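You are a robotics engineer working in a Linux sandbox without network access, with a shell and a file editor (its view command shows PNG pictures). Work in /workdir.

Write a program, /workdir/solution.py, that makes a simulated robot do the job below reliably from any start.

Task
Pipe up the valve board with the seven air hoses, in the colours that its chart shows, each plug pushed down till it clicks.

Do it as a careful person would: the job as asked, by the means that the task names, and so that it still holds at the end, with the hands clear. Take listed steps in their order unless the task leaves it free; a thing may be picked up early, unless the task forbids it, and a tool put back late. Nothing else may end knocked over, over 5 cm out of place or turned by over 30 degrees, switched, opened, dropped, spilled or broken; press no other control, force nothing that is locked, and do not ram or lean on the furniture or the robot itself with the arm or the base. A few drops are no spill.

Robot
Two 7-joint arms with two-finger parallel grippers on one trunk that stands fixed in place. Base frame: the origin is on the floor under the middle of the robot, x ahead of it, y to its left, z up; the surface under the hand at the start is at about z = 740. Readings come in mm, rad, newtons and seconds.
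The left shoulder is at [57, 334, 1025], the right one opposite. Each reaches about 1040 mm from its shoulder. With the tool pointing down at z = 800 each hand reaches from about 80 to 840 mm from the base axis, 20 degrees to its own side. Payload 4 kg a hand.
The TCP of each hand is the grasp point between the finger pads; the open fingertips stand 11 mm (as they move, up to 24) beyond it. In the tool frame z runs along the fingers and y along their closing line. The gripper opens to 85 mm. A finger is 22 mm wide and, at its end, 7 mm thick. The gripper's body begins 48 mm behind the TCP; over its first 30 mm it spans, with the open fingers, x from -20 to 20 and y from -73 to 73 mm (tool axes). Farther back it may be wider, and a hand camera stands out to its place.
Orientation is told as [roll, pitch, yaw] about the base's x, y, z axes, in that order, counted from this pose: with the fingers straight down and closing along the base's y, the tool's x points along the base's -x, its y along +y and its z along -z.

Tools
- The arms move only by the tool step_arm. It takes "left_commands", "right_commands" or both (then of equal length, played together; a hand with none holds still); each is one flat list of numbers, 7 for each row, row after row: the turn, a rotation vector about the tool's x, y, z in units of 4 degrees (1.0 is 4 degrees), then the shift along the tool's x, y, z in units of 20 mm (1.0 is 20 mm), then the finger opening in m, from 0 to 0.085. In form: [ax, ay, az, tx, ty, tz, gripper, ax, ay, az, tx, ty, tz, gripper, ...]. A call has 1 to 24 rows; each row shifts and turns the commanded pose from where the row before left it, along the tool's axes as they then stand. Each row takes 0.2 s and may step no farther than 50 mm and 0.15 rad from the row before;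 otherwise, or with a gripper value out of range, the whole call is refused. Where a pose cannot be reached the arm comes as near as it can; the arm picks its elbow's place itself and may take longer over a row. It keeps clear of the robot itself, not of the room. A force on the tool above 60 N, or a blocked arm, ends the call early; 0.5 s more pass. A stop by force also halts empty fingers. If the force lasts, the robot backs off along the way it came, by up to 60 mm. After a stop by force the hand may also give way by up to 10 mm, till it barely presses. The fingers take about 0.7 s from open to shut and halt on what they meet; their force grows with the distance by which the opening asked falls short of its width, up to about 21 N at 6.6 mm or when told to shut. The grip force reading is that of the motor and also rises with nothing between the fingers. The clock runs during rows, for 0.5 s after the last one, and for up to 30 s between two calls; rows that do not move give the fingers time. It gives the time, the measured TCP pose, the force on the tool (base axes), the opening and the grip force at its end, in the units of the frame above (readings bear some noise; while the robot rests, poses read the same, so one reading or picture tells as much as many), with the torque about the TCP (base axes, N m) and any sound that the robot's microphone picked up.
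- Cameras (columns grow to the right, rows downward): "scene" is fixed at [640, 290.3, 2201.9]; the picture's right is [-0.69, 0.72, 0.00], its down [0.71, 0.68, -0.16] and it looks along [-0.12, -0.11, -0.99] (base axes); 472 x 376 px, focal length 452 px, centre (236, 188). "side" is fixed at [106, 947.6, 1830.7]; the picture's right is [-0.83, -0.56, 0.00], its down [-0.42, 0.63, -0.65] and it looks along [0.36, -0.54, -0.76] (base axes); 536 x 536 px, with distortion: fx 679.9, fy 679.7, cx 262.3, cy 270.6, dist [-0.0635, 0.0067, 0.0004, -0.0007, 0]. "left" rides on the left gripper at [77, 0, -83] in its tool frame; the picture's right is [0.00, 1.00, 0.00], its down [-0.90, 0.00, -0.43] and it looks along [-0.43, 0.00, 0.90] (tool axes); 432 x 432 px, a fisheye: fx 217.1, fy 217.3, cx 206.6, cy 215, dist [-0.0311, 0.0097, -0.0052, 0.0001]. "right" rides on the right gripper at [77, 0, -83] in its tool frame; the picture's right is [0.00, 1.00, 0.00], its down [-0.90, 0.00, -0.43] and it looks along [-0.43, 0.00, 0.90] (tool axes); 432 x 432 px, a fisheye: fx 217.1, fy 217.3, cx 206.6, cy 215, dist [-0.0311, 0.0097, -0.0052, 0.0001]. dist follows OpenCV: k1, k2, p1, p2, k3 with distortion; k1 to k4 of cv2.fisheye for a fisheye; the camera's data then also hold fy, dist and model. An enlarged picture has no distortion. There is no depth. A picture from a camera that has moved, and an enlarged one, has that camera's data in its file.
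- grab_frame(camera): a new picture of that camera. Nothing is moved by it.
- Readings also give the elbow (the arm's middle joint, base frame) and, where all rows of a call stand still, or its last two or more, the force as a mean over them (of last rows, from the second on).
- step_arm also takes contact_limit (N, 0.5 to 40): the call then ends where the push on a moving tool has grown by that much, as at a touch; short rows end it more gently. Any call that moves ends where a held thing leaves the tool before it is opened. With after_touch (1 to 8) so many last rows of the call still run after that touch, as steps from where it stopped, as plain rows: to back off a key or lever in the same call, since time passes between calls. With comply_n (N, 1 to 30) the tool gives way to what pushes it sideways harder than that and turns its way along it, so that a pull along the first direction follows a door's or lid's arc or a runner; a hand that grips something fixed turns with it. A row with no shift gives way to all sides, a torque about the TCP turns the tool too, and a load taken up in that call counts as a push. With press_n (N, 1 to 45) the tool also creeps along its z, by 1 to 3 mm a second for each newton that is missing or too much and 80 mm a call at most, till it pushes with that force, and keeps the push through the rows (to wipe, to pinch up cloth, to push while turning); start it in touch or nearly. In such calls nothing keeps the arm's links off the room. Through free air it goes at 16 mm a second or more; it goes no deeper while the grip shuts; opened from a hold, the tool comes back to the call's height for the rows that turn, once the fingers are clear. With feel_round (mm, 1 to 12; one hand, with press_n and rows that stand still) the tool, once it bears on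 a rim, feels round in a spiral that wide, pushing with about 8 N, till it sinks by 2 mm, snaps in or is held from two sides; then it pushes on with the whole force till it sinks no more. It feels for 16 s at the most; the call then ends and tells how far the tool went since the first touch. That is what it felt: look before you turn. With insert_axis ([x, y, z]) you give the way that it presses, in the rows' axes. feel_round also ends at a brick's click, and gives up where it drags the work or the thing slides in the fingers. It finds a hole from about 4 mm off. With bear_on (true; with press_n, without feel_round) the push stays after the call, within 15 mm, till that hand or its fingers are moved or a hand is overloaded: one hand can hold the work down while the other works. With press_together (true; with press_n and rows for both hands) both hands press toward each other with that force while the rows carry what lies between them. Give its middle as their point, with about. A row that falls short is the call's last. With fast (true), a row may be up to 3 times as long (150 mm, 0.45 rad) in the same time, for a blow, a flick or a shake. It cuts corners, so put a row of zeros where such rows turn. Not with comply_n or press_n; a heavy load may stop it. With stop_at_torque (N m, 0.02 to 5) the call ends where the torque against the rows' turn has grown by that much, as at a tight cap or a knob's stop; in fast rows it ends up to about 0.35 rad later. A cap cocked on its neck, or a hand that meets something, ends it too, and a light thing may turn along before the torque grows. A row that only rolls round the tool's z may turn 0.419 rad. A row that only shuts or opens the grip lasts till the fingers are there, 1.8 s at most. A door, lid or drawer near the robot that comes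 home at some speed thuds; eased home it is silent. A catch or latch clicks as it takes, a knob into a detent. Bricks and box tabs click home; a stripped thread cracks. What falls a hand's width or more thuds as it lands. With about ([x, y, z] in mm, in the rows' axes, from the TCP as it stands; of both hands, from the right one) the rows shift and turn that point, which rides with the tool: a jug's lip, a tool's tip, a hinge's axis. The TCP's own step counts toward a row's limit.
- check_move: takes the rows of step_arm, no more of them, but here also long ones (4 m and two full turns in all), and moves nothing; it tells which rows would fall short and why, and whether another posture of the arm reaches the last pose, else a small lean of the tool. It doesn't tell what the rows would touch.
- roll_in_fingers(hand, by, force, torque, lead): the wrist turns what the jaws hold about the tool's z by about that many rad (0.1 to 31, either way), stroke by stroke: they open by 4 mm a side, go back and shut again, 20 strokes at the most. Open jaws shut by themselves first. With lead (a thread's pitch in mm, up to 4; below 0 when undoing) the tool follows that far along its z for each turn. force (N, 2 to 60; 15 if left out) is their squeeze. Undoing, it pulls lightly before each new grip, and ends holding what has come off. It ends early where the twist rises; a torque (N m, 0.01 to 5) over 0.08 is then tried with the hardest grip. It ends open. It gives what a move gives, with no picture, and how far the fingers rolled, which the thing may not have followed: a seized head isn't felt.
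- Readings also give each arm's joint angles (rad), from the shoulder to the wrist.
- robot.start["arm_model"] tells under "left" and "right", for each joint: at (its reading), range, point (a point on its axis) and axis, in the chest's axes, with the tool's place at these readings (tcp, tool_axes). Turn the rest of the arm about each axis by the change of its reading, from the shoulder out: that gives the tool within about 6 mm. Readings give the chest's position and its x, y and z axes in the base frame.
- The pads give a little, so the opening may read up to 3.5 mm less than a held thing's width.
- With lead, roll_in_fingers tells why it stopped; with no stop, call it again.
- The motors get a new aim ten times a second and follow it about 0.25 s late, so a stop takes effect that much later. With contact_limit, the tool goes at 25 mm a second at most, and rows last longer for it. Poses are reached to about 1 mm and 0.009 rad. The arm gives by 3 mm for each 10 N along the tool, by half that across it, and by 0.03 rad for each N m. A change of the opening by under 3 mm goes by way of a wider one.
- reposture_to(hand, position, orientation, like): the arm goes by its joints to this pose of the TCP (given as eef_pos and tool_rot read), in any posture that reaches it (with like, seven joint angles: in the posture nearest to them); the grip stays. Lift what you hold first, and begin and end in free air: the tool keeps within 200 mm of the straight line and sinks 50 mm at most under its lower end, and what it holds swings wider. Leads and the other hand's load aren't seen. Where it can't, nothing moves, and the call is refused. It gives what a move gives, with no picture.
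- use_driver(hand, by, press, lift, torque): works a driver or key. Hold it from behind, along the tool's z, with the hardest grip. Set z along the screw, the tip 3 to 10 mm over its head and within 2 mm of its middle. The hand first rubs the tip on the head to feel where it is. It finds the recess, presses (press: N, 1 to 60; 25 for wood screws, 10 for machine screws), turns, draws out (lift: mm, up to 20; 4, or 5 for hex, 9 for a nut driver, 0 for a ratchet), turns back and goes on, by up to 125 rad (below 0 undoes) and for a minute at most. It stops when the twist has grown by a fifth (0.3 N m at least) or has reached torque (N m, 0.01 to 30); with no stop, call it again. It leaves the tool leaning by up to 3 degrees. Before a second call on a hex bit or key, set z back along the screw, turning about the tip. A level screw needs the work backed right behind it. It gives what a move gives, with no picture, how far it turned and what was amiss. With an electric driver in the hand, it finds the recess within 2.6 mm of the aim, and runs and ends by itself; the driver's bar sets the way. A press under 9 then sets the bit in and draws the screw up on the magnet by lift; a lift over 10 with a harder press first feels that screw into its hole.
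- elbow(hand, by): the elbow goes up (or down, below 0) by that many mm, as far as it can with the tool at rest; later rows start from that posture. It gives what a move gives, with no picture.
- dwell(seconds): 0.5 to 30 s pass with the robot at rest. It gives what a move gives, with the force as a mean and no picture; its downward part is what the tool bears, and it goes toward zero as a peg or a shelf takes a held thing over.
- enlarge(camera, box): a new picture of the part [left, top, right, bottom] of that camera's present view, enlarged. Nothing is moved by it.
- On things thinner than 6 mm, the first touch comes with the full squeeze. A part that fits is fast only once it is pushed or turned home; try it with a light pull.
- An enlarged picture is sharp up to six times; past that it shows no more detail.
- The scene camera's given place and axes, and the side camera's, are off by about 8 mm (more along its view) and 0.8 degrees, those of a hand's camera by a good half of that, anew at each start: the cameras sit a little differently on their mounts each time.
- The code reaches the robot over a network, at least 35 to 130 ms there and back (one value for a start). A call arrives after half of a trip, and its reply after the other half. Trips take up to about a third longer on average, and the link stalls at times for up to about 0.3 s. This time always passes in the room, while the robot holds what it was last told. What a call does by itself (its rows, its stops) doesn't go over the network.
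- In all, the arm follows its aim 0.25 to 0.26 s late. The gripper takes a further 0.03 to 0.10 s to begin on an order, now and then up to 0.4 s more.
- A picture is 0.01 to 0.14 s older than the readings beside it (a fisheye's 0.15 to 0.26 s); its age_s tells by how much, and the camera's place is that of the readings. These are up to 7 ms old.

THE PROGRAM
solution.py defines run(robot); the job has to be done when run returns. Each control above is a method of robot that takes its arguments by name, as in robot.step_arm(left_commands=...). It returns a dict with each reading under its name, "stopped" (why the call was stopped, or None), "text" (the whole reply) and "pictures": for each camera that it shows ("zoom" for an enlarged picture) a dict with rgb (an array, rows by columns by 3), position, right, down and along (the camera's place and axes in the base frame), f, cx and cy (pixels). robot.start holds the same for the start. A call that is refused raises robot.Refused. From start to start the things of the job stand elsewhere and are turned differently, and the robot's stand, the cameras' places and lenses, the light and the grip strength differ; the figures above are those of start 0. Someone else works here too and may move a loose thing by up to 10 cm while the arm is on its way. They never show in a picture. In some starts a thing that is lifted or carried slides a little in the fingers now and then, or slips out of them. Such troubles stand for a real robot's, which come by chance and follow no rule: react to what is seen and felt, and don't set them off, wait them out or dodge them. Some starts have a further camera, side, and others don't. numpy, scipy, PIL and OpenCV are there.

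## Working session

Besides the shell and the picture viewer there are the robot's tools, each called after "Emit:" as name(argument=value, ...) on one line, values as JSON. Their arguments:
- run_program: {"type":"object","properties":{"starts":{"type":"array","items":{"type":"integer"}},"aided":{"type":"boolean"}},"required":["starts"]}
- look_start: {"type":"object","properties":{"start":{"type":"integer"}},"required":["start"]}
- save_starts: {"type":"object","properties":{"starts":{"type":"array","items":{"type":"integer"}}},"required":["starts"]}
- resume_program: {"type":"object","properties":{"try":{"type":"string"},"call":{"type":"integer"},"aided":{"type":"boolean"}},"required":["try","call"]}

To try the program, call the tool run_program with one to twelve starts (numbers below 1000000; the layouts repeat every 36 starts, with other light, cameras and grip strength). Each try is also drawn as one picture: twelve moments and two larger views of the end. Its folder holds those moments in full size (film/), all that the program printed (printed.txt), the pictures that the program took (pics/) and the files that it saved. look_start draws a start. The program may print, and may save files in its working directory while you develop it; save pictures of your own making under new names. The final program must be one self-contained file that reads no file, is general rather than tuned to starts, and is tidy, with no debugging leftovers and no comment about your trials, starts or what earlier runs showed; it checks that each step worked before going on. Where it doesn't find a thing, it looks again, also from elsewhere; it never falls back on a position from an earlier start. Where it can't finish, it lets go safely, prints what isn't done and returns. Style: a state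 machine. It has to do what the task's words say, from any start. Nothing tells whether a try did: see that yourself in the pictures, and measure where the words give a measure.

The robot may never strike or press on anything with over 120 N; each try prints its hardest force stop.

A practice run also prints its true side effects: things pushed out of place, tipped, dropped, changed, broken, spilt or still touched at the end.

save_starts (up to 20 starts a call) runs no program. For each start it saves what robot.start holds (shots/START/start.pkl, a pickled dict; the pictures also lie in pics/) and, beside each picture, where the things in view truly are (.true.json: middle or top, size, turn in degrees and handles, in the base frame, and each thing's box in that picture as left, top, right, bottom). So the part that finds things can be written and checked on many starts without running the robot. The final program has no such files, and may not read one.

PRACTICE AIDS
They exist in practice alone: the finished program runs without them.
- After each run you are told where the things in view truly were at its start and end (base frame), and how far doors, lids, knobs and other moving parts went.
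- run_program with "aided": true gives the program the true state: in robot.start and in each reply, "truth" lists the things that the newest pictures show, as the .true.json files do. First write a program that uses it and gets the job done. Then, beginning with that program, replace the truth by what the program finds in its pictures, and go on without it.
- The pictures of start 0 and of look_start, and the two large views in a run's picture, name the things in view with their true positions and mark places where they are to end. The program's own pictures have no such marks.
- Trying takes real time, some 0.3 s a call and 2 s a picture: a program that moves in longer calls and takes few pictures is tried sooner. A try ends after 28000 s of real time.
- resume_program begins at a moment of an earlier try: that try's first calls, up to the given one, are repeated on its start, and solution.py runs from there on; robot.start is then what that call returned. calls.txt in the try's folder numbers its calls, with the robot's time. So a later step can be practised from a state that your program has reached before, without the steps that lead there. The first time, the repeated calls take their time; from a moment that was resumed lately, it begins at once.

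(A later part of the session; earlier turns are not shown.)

Emit:
run_program(starts=[2,13,5], aided=true)

```text
start 2: the program ran to its end; ended at 391 s after 251 calls; force stops 0; side effects: ah white2 a is still touched; ah white2 b is still touched; ah white2 is still touched; picture: runs/024_start2/film.png
truly, at the start (base frame, mm): red air hose middle [480.0, 415.0, 744.0]; red hose plug middle [425.0, 314.0, 746.0], turned 160.0 degrees; red hose plug middle [466.0, 305.0, 746.0], turned 161.0 degrees; blue air hose middle [532.0, 409.0, 744.0]; blue hose plug middle [514.0, 298.0, 746.0], turned -4.0 degrees; blue hose plug middle [551.0, 298.0, 746.0], turned -2.0 degrees; blue air hose middle [602.0, -318.0, 743.0]; blue hose plug middle [585.0, -205.0, 746.0], turned 178.0 degrees; blue hose plug middle [625.0, -207.0, 746.0], turned -2.0 degrees; blue air hose middle [777.0, 453.0, 743.0]; blue hose plug middle [713.0, 359.0, 746.0], turned 155.0 degrees; blue hose plug middle [750.0, 343.0, 746.0], turned -24.0 degrees; white air hose middle [476.0, -300.0, 743.0]; white hose plug middle [461.0, -187.0, 746.0], turned 177.0 degrees; white hose plug middle [501.0, -189.0, 746.0], turned 177.0 degrees; white air hose middle [619.0, 425.0, 743.0]
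truly, at the end (base frame, mm): red air hose middle [504.0, 503.0, 745.0]; red hose plug middle [516.0, 394.0, 747.0], turned -128.0 degrees; red hose plug middle [574.0, 417.0, 747.0], turned 39.0 degrees; blue air hose middle [637.0, 89.0, 809.0]; blue hose plug middle [604.0, 140.0, 810.0], turned 130.0 degrees; blue hose plug middle [704.0, 61.0, 800.0], turned 180.0 degrees; blue air hose middle [603.0, -318.0, 743.0]; blue hose plug middle [595.0, -206.0, 747.0], turned 5.0 degrees; blue hose plug middle [624.0, -207.0, 746.0], turned -1.0 degrees; blue air hose middle [777.0, 453.0, 743.0]; blue hose plug middle [713.0, 359.0, 746.0], turned 155.0 degrees; blue hose plug middle [750.0, 343.0, 746.0], turned -24.0 degrees; white air hose middle [604.0, 112.0, 856.0]; white hose plug middle [704.0, 19.0, 808.0], turned 159.0 degrees; white hose plug middle [516.0, 141.0, 809.0], turned 117.0 degrees; white air hose middle [621.0, 424.0, 743.0]
Not plugged in: 2B, RAM BACK, 1B, SLIDE BACK, 3A, CLAMP OUT, 1A, SLIDE OUT, 3B, CLAMP BACK, P, AIR

start 13: the program ran to its end; ended at 131 s after 76 calls; force stops 0; side effects: ah blue5 a is still touched; ah blue5 b is still touched; picture: runs/024_start13/film.png
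truly, at the start (base frame, mm): red air hose middle [461.0, 444.0, 743.0]; red hose plug middle [420.0, 338.0, 746.0], turned 169.0 degrees; red hose plug middle [460.0, 330.0, 746.0], turned -10.0 degrees; blue air hose middle [527.0, 450.0, 743.0]; blue hose plug middle [500.0, 340.0, 746.0], turned 176.0 degrees; blue hose plug middle [540.0, 337.0, 746.0], turned -3.0 degrees; blue air hose middle [441.0, -293.0, 744.0]; blue hose plug middle [476.0, -185.0, 746.0], turned 150.0 degrees; blue hose plug middle [518.0, -206.0, 746.0], turned 149.0 degrees; blue air hose middle [650.0, 424.0, 744.0]; blue hose plug middle [667.0, 315.0, 746.0], turned 18.0 degrees; blue hose plug middle [703.0, 320.0, 746.0], turned 20.0 degrees; white air hose middle [418.0, -316.0, 744.0]; white hose plug middle [387.0, -200.0, 746.0], turned -168.0 degrees; white hose plug middle [420.0, -210.0, 747.0], turned -155.0 degrees; white air hose middle [595.0, 420.0, 743.0]
truly, at the end (base frame, mm): red air hose middle [460.0, 443.0, 743.0]; red hose plug middle [421.0, 338.0, 747.0], turned -6.0 degrees; red hose plug middle [453.0, 330.0, 747.0], turned -12.0 degrees; blue air hose middle [535.0, 449.0, 743.0]; blue hose plug middle [527.0, 337.0, 746.0], turned -180.0 degrees; blue hose plug middle [540.0, 338.0, 746.0], turned -4.0 degrees; blue air hose middle [441.0, -293.0, 744.0]; blue hose plug middle [476.0, -185.0, 746.0], turned 150.0 degrees; blue hose plug middle [518.0, -206.0, 746.0], turned 149.0 degrees; blue air hose middle [442.0, 298.0, 971.0]; blue hose plug middle [433.0, 261.0, 794.0], turned 135.0 degrees; blue hose plug middle [402.0, 275.0, 1050.0], turned 113.0 degrees; white air hose middle [418.0, -316.0, 744.0]; white hose plug middle [387.0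, -200.0, 746.0], turned -168.0 degrees; white hose plug middle [420.0, -210.0, 747.0], turned -155.0 degrees; white air hose middle [595.0, 420.0, 743.0]
CRASH clock',s.clock); s.truth=r.get('truth',s.truth)
           ~~~~~~~~~~~~^^
Refused: row 8 steps farther than a row can; nothing moved

start 5: the program ran to its end; ended at 173 s after 126 calls; force stops 0; side effects: ah blue5 is still touched; picture: runs/024_start5/film.png
truly, at the start (base frame, mm): red air hose middle [327.0, 366.0, 743.0]; red hose plug middle [337.0, 253.0, 746.0], turned -165.0 degrees; red hose plug middle [376.0, 264.0, 746.0], turned 16.0 degrees; blue air hose middle [476.0, 378.0, 745.0]; blue hose plug middle [445.0, 267.0, 746.0], turned -8.0 degrees; blue hose plug middle [484.0, 266.0, 746.0], turned -6.0 degrees; blue air hose middle [479.0, -336.0, 743.0]; blue hose plug middle [467.0, -223.0, 746.0], turned 176.0 degrees; blue hose plug middle [507.0, -226.0, 746.0], turned -4.0 degrees; blue air hose middle [617.0, 404.0, 743.0]; blue hose plug middle [603.0, 291.0, 746.0], turned -177.0 degrees; blue hose plug middle [643.0, 293.0, 746.0], turned 3.0 degrees; white air hose middle [394.0, -335.0, 743.0]; white hose plug middle [386.0, -221.0, 746.0], turned 174.0 degrees; white hose plug middle [425.0, -226.0, 746.0], turned 173.0 degrees; white air hose middle [527.0, 403.0, 744.0]
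truly, at the end (base frame, mm): red air hose middle [327.0, 366.0, 743.0]; red hose plug middle [337.0, 253.0, 746.0], turned -165.0 degrees; red hose plug middle [376.0, 264.0, 746.0], turned 16.0 degrees; blue air hose middle [476.0, 378.0, 744.0]; blue hose plug middle [444.0, 267.0, 746.0], turned -8.0 degrees; blue hose plug middle [477.0, 267.0, 747.0], turned -13.0 degrees; blue air hose middle [479.0, -336.0, 743.0]; blue hose plug middle [467.0, -223.0, 746.0], turned 176.0 degrees; blue hose plug middle [507.0, -226.0, 746.0], turned -4.0 degrees; blue air hose middle [595.0, 80.0, 900.0]; blue hose plug middle [605.0, 13.0, 801.0], turned 84.0 degrees; blue hose plug middle [507.0, 90.0, 810.0], turned 83.0 degrees; white air hose middle [394.0, -335.0, 743.0]; white hose plug middle [386.0, -221.0, 746.0], turned 174.0 degrees; white hose plug middle [425.0, -226.0, 746.0], turned 173.0 degrees; white air hose middle [526.0, 403.0, 744.0]
Not plugged in: 2B, RAM BACK, 1B, SLIDE BACK, 3A, CLAMP OUT, 1A, SLIDE OUT, 3B, CLAMP BACK, P, AIR
```

```bash
cd /workdir && ls && wc -l src/* && cat build.sh && cat dev/n.sh && cat dev/hooks.py
```

```text
__pycache__
build.sh
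dev
old
pics
runs
shots
solution.py
src
start0
v
  170 src/a_geometry.py
   78 src/b_board.py
  268 src/c_plugs.py
  249 src/d_arms.py
  220 src/e_plan.py
  407 src/f_job.py
 1392 total
#!/bin/bash
# build.sh [run_dir call]  -> development build, optionally resuming the job state saved at that call
cd /workdir; cat src/[a-y]_*.py dev/hooks.py > solution.py
if [ -n "$1" ]; then python3 - "$1" "$2" <<'P'
import sys,pickle,base64,numpy as np
d='/workdir/runs/'+sys.argv[1]; S=[s for s in pickle.load(open(d+'/states.pkl','rb')) if s[0]==int(sys.argv[2])][0]
st=pickle.load(open(d+'/log.pkl','rb'))[0][2]; st={k:v for k,v in st.items() if k!='truth'}
st['pictures']={k:{**v,'rgb':np.zeros((432,432,0),np.uint8)} for k,v in st['pictures'].items() if k in('left','right')}
t=open('solution.py').read().replace('#RESUME','RESUME=%r'%base64.b64encode(pickle.dumps((S[1],S[2],st)))); open('solution.py','w').write(t); print('resume at',S[1])
P
fi
[ -n "$3" ] && cat dev/$3.py >> solution.py
python3 -m py_compile solution.py && wc -l solution.py
#!/bin/bash
# n.sh run [pattern]: compact notes
grep -v " state \|survey\|calibration\| down \|first look\|over port\|heard: snap$\|   force" /workdir/runs/$1/notes.txt | grep -E "${2:-.}" | sed -E 's/ +/ /g; s/^ ?([0-9]+) [0-9.]+ [0-9]+/\1/' | cut -c1-${W:-150}


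import pickle as _pk, time as _tm, traceback as _tb
np.set_printoptions(linewidth=200,suppress=True,precision=1)
class Logged:
    def __init__(s,robot):
        s._r=robot; s.start=robot.start; s.Refused=robot.Refused; s.log=[('start',{},robot.start)]; s.t0=_tm.time(); s.f=open('notes.txt','w'); s.clock=0; s.truth=None; s.npic=0
    def __getattr__(s,name):
        def f(**k):
            r=getattr(s._r,name)(**k); s.log.append((name,k,r)); s.clock=r.get('clock',s.clock); s.truth=r.get('truth',s.truth)
            for l in r['text'].split('\n'):
                if 'heard' in l or 'out of reach' in l or 'first touch' in l: s.write('   >>',l[:260])
            if r['stopped'] and 'as much as was asked' not in r['stopped']: s.write('   STOP',r['stopped'][:200])
            for h in HANDS:
                if h+'_wrist_force' in r and length(r[h+'_wrist_force'])>6: s.write('   force',h,r[h+'_wrist_force'])
            return r
        return f
    def write(s,*w): print('%3d %5.1f %4.0f'%(len(s.log)-1,s.clock,_tm.time()-s.t0),*w,file=s.f,flush=True)
    def save(s): _pk.dump(s.log,open('log.pkl','wb'))
Plug.__repr__=lambda p:'<%s %s az%.0f dip%.0f sl%.0f s%.2f%s>'%(p.colour,p.nose,azimuth(p.axis),p.dip,p.slant,p.score,' M' if p.mate else '') if length(p.nose)<100 else '<%s %s az%.0f dip%.0f s%.2f%s>'%(p.colour,p.nose,azimuth(p.axis),p.dip,p.score,' M' if p.mate else '')
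def _note(self,*w):
    R=self.robot; extra=[]
    if w[0] in('in hand','second look','taker sees') and R.truth:
        p=w[-1]; h=w[1] if w[0]=='in hand' else None
        if h: p=p.from_tool(self.arms.measured(h))
        T=[t for t in R.truth if t['name']==p.colour+' hose plug']
        if T:
            t=min(T,key=lambda t:length(t['centre']-p.at(-11.5))); d=t['centre']-p.at(-11.5)
            if h: d=d@tool_axes(self.arms.measured(h)[3:])
            if length(d)<40: extra=['| T-e',d,'tilt %d/%d'%(t['tilt'],round(90-p.dip))]
    R.write(*[round(x,2) if isinstance(x,float) else x for x in w],*extra)
    if w[0]=='state': R.states.append((len(R.log)-1,w[1],_pk.dumps(_enc(self))))
Job.note=_note
Arms.note=lambda s,*w:s.robot.write(*w)
def _enc(o):
    if isinstance(o,(Job,Arms,Planner,Board,Plug)):
        return {'__c':type(o).__name__,'d':{k:_enc(v) for k,v in o.__dict__.items() if k not in('robot','mate','reading','linkage') and not callable(v) and not (isinstance(o,Planner) and k in('arms','board'))}}
    if isinstance(o,dict): return {k:_enc(v) for k,v in o.items()}
    if isinstance(o,(list,tuple)): return type(o)(_enc(v) for v in o)
    return o
def _dec(o):
    if isinstance(o,dict) and '__c' in o:
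        x=object.__new__(globals()[o['__c']]); x.mate=None; x.curl=0; x.__dict__.update({k:_dec(v) for k,v in o['d'].items()}); return x
    if isinstance(o,dict): return {k:_dec(v) for k,v in o.items()}
    if isinstance(o,(list,tuple)): return type(o)(_dec(v) for v in o)
    return o
RESUME=None
#RESUME
def run(robot):
    robot=Logged(robot); robot.states=[]
    try:
        if RESUME:
            import base64
            name,blob,start=_pk.loads(base64.b64decode(RESUME)); real=robot.start; robot.start=start; job=Job(robot)
            old=_dec(_pk.loads(blob)); job.arms.__dict__.update(old.arms.__dict__); old.arms=job.arms
            job.planner=Planner(job.arms,old.board); job.planner.__dict__.update(old.planner.__dict__); old.planner=job.planner; job.planner.seated=old.seated
            job.__dict__.update(old.__dict__); job.arms.reading=real if 'left_eef_pos' in real else robot.dwell(seconds=0.5)
            job.locate_board=getattr(job,name); job.run()
        else: Job(robot).run()
    except SystemExit: pass
    except Exception: robot.write(_tb.format_exc()); print('CRASH',_tb.format_exc()[-300:])
    finally: robot.save(); _pk.dump(robot.states,open('states.pkl','wb'))
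```

```bash
cd /workdir && cat src/f_job.py
```

```text
TRAVEL_Z = 960.0


class Job:
    """The state machine: each state is a method that returns the next one."""

    def __init__(self, robot):
        self.robot = robot
        self.arms = Arms(robot)
        self.board = self.planner = None
        self.seated = set()
        self.colour = self.ports = self.valve_hand = self.yaws = None
        self.held = {}  # for each hand that holds a plug: where the plug is in its tool frame
        self.fit = []  # the hands whose grasp is fit for pushing in, in the order of their taking
        self.spoilt = set()  # the hands whose plug has slipped
        self.hand = self.plug = self.grasp = self.roll = self.seen_from = self.taking_yaw = self.standing_pose = None
        self.shunned, self.missed = {}, []
        self.troubles = 0

    def run(self):
        state = self.locate_board
        while state:
            self.note("state", state.__name__)
            try:
                state = state()
            except Trouble as trouble:
                self.note("TROUBLE", trouble)
                state = self.recover

    def note(self, *words):
        pass

    # Helpers

    def rest_pose(self, hand):
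        q = pose(self.board.to_base([-120, SIDE[hand] * 330, TRAVEL_Z]), 0, SIDE[hand] * 90)
        return self.arms.drawn_in(hand, q)

    def follow(self, speed=230.0, then=(), **ways):
        """Follows waypoints through free air, with the elbows set for them and for poses that come after."""
        self.arms.prepare({hand: [*way, *then] for hand, way in ways.items()})
        self.arms.go(speed, **ways)

    def carry(self, speed, then=(), **ways):
        """Follows waypoints as far as the arms reach, and checks that no plug was lost on the way."""
        self.follow(speed, then, **{hand: [self.arms.drawn_in(hand, q) for q in way] for hand, way in ways.items()})
        self.check_holding()

    def travel(self, height=TRAVEL_Z, speed=230.0, then=(), **targets):
        self.follow(speed, then, **{hand: self.arms.route(hand, q, height) for hand, q in targets.items()})

    def rest(self, *hands):
        away = {hand: self.rest_pose(hand) for hand in hands if length(self.arms.aim[hand] - self.rest_pose(hand)) > 5}
        if away:
            self.travel(**away)

    def anchor(self):
        """The port that already holds one end of the hose in work, or None."""
        return next((self.board.port(port) for port in self.ports.values() if port in self.seated), None)

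    def survey(self, hand):
        """A picture of the table at one hand's side, and the loose plugs of the wanted colour in it."""
        self.rest(hand)
        view = self.arms.look(hand)
        self.planner.note_chart(view, SIDE[hand])

        def hidden(grid):
            x, y, _ = np.moveaxis(self.board.to_board(grid), 2, 0)
            behind = x > np.where(np.abs(y) < 200, 50, self.planner.chart_edge[SIDE[hand]])
            return self.board.covers(grid) | behind | (np.abs(y) > 600) | ~view.past_fingers(grid)

        middle = self.board.to_base([-130, SIDE[hand] * 320, 0])[:2]
        plugs = find_plugs(view, self.colour, middle - 280, middle + 280, hidden=hidden)
        self.note("survey", hand, self.planner.chart_edge, plugs)
        return view, plugs

    def clutter(self, view, plug, grasp):
        """The share of the table under the fingers of a grasp that other plugs and hoses cover."""
        along, across = np.meshgrid(np.arange(-12, 12.1, 1.5), np.r_[-19:-9:1.5, 10:20:1.5])
        level = unit(plug.axis * [1, 1, 0])
        spots = plug.nose - np.sign(grasp.slant) * grasp.nose[0] * level + along[..., None] * level + across[..., None] * np.cross(UP, level)
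        tints = [view.sample(likeness(view.rgb, colour), view.project(spots)) for colour in COLOURS]
        return float(np.mean((np.max(tints, axis=0) > 0.25) & ~self.board.covers(spots)))

    def has_plug(self, hand):
        return 11 < self.arms.opening(hand) < 15

    def check_holding(self):
        for hand in self.held:
            if hand not in self.spoilt and not self.has_plug(hand):
                raise Trouble("the %s hand has no plug in its fingers" % hand)

    def holder(self):
        """Of two hands on the hose, the one that keeps its plug while the other takes a new grasp."""
        return min(self.held, key=lambda hand: (hand in self.spoilt, hand not in self.fit, hand == self.valve_hand))

    def close_on(self, hand, plug):
        self.arms.set_grip(hand, 0)
        self.held[hand] = plug.to_tool(self.arms.measured(hand)).centred()
        self.check_holding()

    def open(self, hand, opening):
        self.arms.set_grip(hand, opening)
        self.held.pop(hand, None)
        self.spoilt.discard(hand)
        self.fit = [other for other in self.fit if other != hand]

    def over_port(self, hand, height, behind=0.0):
        """The pose that holds a hand's plug over its port, or some way short of it."""
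        yaw = self.yaws[hand]
        return upright_pose(self.held[hand], self.board.port(self.ports[hand]) + height * UP - behind * heading(yaw), yaw)

    def in_hand(self, hand):
        self.arms.look(hand, self.arms.point(hand, self.held[hand].middle))
        self.note("in hand", hand, self.held[hand])

    # States

    def locate_board(self):
        arms = self.arms
        self.board, match = find_board([View(self.robot.start["pictures"][hand], arms.measured(hand)[:3]) for hand in HANDS])
        self.planner = Planner(arms, self.board)
        self.planner.seated = self.seated
        arms.wall_y = self.board.origin[1] + WALL_Y
        for hand in HANDS:
            arms.raise_elbow(hand, np.r_[arms.aim[hand][:5], SIDE[hand] * 60])
        self.rest(*HANDS)
        return self.calibrate

    def calibrate(self):
        arms, boards = self.arms, []
        for hand in HANDS:
            side, sightings = SIDE[hand], []
            for place, pitch, yaw in (((-170, 50, 930), 0, 170), ((-100, 0, 880), 50, 90), ((-40, 30, 920), -20, 40)):
                q = arms.drawn_in(hand, pose(self.board.to_base(np.multiply(place, (1, side, 1))), pitch, side * yaw))
                q[5] += arms.bearing(hand, q) if pitch < 0 else 0
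                self.travel(height=920, **{hand: arms.drawn_in(hand, q)})
                view = arms.look(hand)
                holes = {port: find_hole(view, self.board.port(port), 15) for port in PORTS}
                sightings += [(view, port, pixel) for port, pixel in holes.items() if pixel is not None]
            board, arms.mount[hand], error = fit_board_and_mount(sightings, self.board)
            self.note("calibration", hand, len(sightings), board.origin, board.yaw, arms.mount[hand][0], error)
            boards.append(np.r_[board.origin[:2], board.yaw, board.origin[2]])
            self.rest(hand)
        self.board = self.planner.board = Board(*np.mean(boards, axis=0))
        return self.next_line

    def next_line(self):
        line = next((line for line in CHART if not self.seated >= set(line[:2])), None)
        if line is None:
            return self.finish
        valve, other, self.colour, self.valve_hand = line
        self.ports = {self.valve_hand: valve, OTHER[self.valve_hand]: other}
        self.troubles, self.missed = 0, []
        for hand in HANDS:
            self.arms.raise_elbow(hand, self.arms.aim[hand])
        self.yaws = self.planner.best_insertion(self.ports, self.shunned)
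        self.note("line", self.ports, self.yaws)
        return self.decide

    def decide(self):
        """Chooses the next step from what the hands hold and what is plugged in."""
        if self.seated >= set(self.ports.values()):
            return self.next_line
        if not self.held:
            return self.find_plug
        if self.spoilt == set(self.held):
            return self.lay_down
        if len(self.held) == 1:
            return self.hang
        return self.bring_to_ports if len(self.fit) == 2 and not self.spoilt else self.let_hang

    def find_plug(self):
        for hand in (self.valve_hand, OTHER[self.valve_hand]):
            view, plugs = self.survey(hand)
            options = []
            for plug in plugs:
                cost, roll = self.planner.best_grasp(hand, plug, BY_BODY)
                cost += 300 * self.clutter(view, plug, BY_BODY) + 50 * max(0.7 - plug.score, 0)
                cost += sum(100 for place in self.missed if length(place - plug.middle) < 15)
                options.append((cost, plug, roll))
            cost, self.plug, self.roll = min(options, key=lambda option: option[0], default=(np.inf, None, 0))
            if cost < np.inf:
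                self.hand, self.grasp, self.seen_from = hand, BY_BODY, view.position
                self.note("way", round(cost), self.plug, hand, self.roll)
                return self.pick
        raise Trouble("no %s plug found" % self.colour)

    def pick(self):
        arms, hand, plug = self.arms, self.hand, self.plug
        planned = self.planner.grasp_pose(hand, plug, self.grasp, self.roll)

        def grasp_pose():
            q = self.planner.grasp_pose(hand, plug, self.grasp, self.roll)
            return np.r_[q[:5], q[5] + 360 * np.round((planned[5] - q[5]) / 360)]

        self.missed.append(plug.middle)
        aside = unit(np.cross(UP, plug.axis))
        aside *= np.sign(aside @ (arms.shoulder[hand] - plug.nose))
        arms.grip[hand] = 21.0 if self.grasp.slant > 0 else 18.0
        self.travel(height=920, then=[planned], **{hand: arms.drawn_in(hand, shifted(planned, 85 * UP + 65 * aside))})
        views = [arms.look(hand, plug.middle, 60)]
        sight = (self.seen_from - plug.middle) / (self.seen_from - plug.middle)[2]
        guesses = [plug.dipped(dip).shifted(sight * rise) for rise, dip in ((0, 0), (4, 15), (10, 0), (14, 20), (25, 30))]
        plug = best_fit(views, guesses, spread=(20, 20, 5), lean=0.1)
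        self.note("first look", plug)
        if plug.score < 0.5:
            raise Trouble("the plug is not where it lay")
        arms.go(**{hand: [shifted(grasp_pose(), 60 * UP), shifted(grasp_pose(), 30 * UP)]})
        views.append(arms.look(hand, plug.middle))
        plug = fit_plug(views, plug)
        self.note("second look", plug)
        if plug.score < 0.4:
            raise Trouble("the two looks at the plug disagree")
        if plug.gap(self.board) < 4:
            sight = views[-1].position - plug.nose
            plug = plug.shifted(-plug.gap(self.board) * sight / sight[2])
        arms.go(100, **{hand: shifted(grasp_pose(), 14 * UP)})
        arms.settle(hand, shifted(grasp_pose(), 14 * UP))
        arms.move(options={"contact_limit": 6}, **{hand: grasp_pose()})
        self.note("down", grasp_pose(), arms.measured(hand) - grasp_pose(), arms.force(hand), bool(arms.reading["stopped"]))
        self.close_on(hand, plug)
        arms.go(120, **{hand: arms.drawn_in(hand, shifted(arms.aim[hand], 50 * UP))})
        self.check_holding()
        self.missed.pop()
        return self.decide

    def plan_hang(self, holder):
        """Chooses where a hand is to stand the free plug on the table, and the other hand's yaw for taking it."""
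        self.standing_pose, self.taking_yaw = self.planner.best_hang(holder, self.held[holder], self.yaws,
                                                                     self.arms.aim[holder][:3], self.missed)
        self.note("hang", holder, self.standing_pose, self.taking_yaw)

    def hang(self):
        """Lifts the held plug till the other one hangs free, and brings that over its place on the table."""
        arms, (holder,) = self.arms, self.held
        self.plan_hang(holder)
        start, fresh = arms.aim[holder], holder not in self.fit
        top = shifted(self.standing_pose, (SHEDDING_LIFT if fresh else 120) * UP)
        share = np.linspace(0, 1, 9)[1:, None]
        way = start + np.minimum(1.3 * share, 1) * (top - start)
        way[:, :2] = start[:2] + fresh * 50 * heading(start[5])[:2] * np.sin(np.pi * share)
        way[:, 2:3] = start[2] + share * (top - start)[2]
        self.rest(OTHER[holder])
        self.carry(140, **{holder: way})
        self.carry(140, **{holder: [top, shifted(self.standing_pose, CLEAR_LIFT * UP)]})
        return self.take

    def let_hang(self):
        """One hand goes up with its plug, and the other brings its end under it and lets go."""
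        arms, holder = self.arms, self.holder()
        giver = OTHER[holder]
        self.plan_hang(holder)
        raised = shifted(self.standing_pose, CLEAR_LIFT * UP)
        below = dangling(self.held[holder], raised)
        end = pose(below.nose + 60 * UP - 60 * heading(self.taking_yaw), -30, self.taking_yaw, BY_BODY.nose)
        if giver in self.fit:
            end = upright_pose(SLANTED, below.nose + 25 * UP - 20 * heading(self.taking_yaw), self.taking_yaw)
        share = np.linspace(0, 1, 9)[1:, None]
        ways = {hand: arms.aim[hand] + share * (q - arms.aim[hand]) for hand, q in ((holder, raised), (giver, end))}
        if arms.aim[giver][2] > arms.aim[holder][2] + 100:
            ways[giver][:, :3] += 190 * np.sin(np.pi * share) * unit(0.6 * heading(raised[5]) + [0, SIDE[giver], 0])
            ways[giver][:, 4] = np.clip(ways[giver][:, 4], -30, 30)
        self.carry(160, **ways)
        self.open(giver, 45)
        arms.go(120, **{giver: arms.drawn_in(giver, drawn_back(arms.aim[giver], 45))})
        return self.take

    def take(self):
        """The free plug is stood on its tip; the free hand looks at it from two sides and takes it in the slanted grasp."""
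        arms, (holder,), yaw = self.arms, self.held, self.taking_yaw
        taker, expected = OTHER[holder], dangling(self.held[holder], self.standing_pose).shifted(SLACK * UP)
        self.missed.append(expected.nose)
        looks = [viewing_pose(taking_pose(expected, yaw + way)) for way in (-25, 25, 0)]
        aside = min(looks[:2], key=lambda q: self.planner.strain(taker, q) + self.planner.meeting(taker, q, self.standing_pose))
        looks = [arms.drawn_in(taker, q) for q in (aside, looks[2])]
        self.carry(25, **{holder: [self.standing_pose]})
        way = [looks[0]]
        if length((arms.aim[taker] - looks[0])[:2]) > 200:
            above = np.r_[(looks[0][:3] - 15 * heading(looks[0][5]))[:2], TRAVEL_Z, looks[0][3:]]
            way = [np.r_[0.6 * arms.aim[taker][:2] + 0.4 * above[:2], above[2:]], above] + way
        arms.grip[taker] = 60.0
        self.carry(230, then=[looks[1], taking_pose(expected, yaw)], **{taker: way})
        views = [arms.look(taker, expected.middle, 90)]
        self.note("expected", expected)
        for count in range(1, 5):
            self.carry(230, **{taker: [looks[count % 2]]})
            views = [views[-1], arms.look(taker, expected.middle, 90)]
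            plug = find_hanging(views, expected)
            self.note("taker sees", plug)
            if plug.score > 0.55:
                break
        else:
            raise Trouble("no plug is seen to stand under the hose")
        q = taking_pose(plug, yaw)
        askew = angle_between(plug.to_tool(q).axis, SLANTED.axis)
        if askew > 13 or self.planner.room(q) < -3 or self.planner.strain(taker, q) == np.inf:
            raise Trouble("the plug does not stand well for taking")
        arms.grip[taker] = 28.0
        arms.go(150, **{taker: shifted(drawn_back(q, 45), -10 * heading(yaw))})
        arms.go(60, **{taker: q})
        arms.settle(taker, q)
        near = arms.look(taker, plug.middle)
        plug = fit_plug(views + [near], plug)
        self.note("taker sees", plug)
        if plug.score < 0.7:
            plug = fit_plug([near], plug, spread=(4, 4, 0.3), lean=0.03)
        self.note("taker sees", plug)
        self.close_on(taker, plug)
        self.fit.append(taker)
        self.carry(50, **{taker: [shifted(arms.aim[taker], 30 * UP)]})
        self.missed.pop()
        self.in_hand(taker)
        return self.decide

    def bring_to_ports(self):
        """Brings the hands level, so that the hose stands as an arch between them, and then over the ports."""
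        arms, low = self.arms, self.fit[-1]
        high = OTHER[low]
        above = {hand: self.over_port(hand, 170, 25) for hand in HANDS}
        apart = (above[low] - above[high])[:3]
        start = arms.aim[high]
        level = np.r_[(2 * start[:2] + above[high][:2]) / 3, 1010, above[high][3:]]
        ways = {high: [(2 * start + level) / 3, level]}
        ways[low] = [np.r_[ways[high][0][:2] + 170 * unit(apart)[:2], 930, arms.aim[low][3:]], np.r_[level[:3] + apart, above[low][3:]]]
        self.carry(160, **ways)
        self.carry(160, **{hand: [q] for hand, q in above.items()})
        self.carry(120, **{hand: [self.over_port(hand, 50, 25)] for hand in HANDS})
        arms.go(60, **{hand: [self.over_port(hand, 17, 25), self.over_port(hand, 17)] for hand in HANDS})
        self.check_holding()
        for hand in HANDS:
            self.in_hand(hand)
        return self.insert

    def insert(self):
        arms = self.arms
        for hand in HANDS:
            port = self.board.port(self.ports[hand])
            arms.settle(hand, self.over_port(hand, 17))
            arms.move(options={"contact_limit": 4}, **{hand: self.over_port(hand, 4)})
            self.note("entered", self.ports[hand], self.held[hand].from_tool(arms.measured(hand)).nose - port, arms.force(hand), bool(arms.reading["stopped"]))
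        for hand in HANDS:
            port = self.board.port(self.ports[hand])
            inward = unit((arms.shoulder[hand] - port) * [1, 1, 0])
            arms.move(options={"contact_limit": 24}, **{hand: shifted(self.over_port(hand, -16), 5 * inward)})
            self.note("pushed", self.ports[hand], self.held[hand].from_tool(arms.measured(hand)).nose - port, arms.heard, arms.force(hand))
            if "snap" not in arms.heard:
                arms.look(hand, port)
                raise Trouble("the plug did not click into " + self.ports[hand])
            self.seated.add(self.ports[hand])
            arms.go(**{hand: self.over_port(hand, 0)})
        return self.release

    def release(self):
        arms = self.arms
        for hand in HANDS:
            self.open(hand, 24)
        arms.go(120, **{hand: [drawn_back(arms.aim[hand], 35), shifted(drawn_back(arms.aim[hand], 70), -15 * heading(arms.aim[hand][5]))]
                        for hand in HANDS})
        for hand in (self.valve_hand, OTHER[self.valve_hand]):
            self.rest(hand)
        self.robot.grab_frame(camera="scene")
        return self.decide

    def lay_down(self):
        """Lays the hose on the bare table and lets go of it."""
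        arms = self.arms
        if len(self.held) == 2:
            self.open(min(HANDS, key=arms.opening), 45)
        (hand,) = self.held
        if arms.opening(hand) > 0.7:
            start = arms.aim[hand]
            side = np.sign(self.board.to_board(start[:3])[1]) if abs(self.board.to_board(start[:3])[1]) > 200 else SIDE[hand]
            far, near = (arms.unwound(hand, pose(self.board.to_base([x, side * y, z]), -20, SIDE[hand] * (90 if side == SIDE[hand] else 0)))
                         for x, y, z in ((-60, 300, 1150), (-200, 280, 785)))
            self.carry(140, **{hand: [np.r_[start[:2], 1150, start[3:]], far, near]})
        self.open(hand, 45)
        self.carry(120, **{hand: [drawn_back(arms.aim[hand], 45)]})
        return self.decide

    def recover(self):
        """Takes stock of the hands after a step that did not work, and brings them up into free air."""
        arms = self.arms
        self.troubles += 1
        if self.troubles > 8 or self.anchor() is not None:
            return self.finish
        self.spoilt |= {hand for hand in self.held if not self.has_plug(hand)}
        for hand in list(self.spoilt):
            if arms.opening(hand) < 0.7 or arms.opening(hand) > 15:
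                self.open(hand, 30)
        for hand in set(HANDS) - set(self.held):
            if arms.aim[hand][2] < 900:
                self.follow(100, **{hand: [arms.drawn_in(hand, drawn_back(arms.aim[hand], 70))]})
        if len(self.held) == 2 and max(q[2] for q in arms.aim.values()) < 950:
            self.carry(100, **{hand: [np.r_[q[:2], 1000, q[3:]]] for hand, q in arms.aim.items()})
        return self.decide

    def finish(self):
        missing = [port for line in CHART for port in line[:2] if port not in self.seated]
        print("Not plugged in: " + ", ".join(missing) if missing else "All seven hoses are plugged in.")
        return None


def run(robot):
    Job(robot).run()
```

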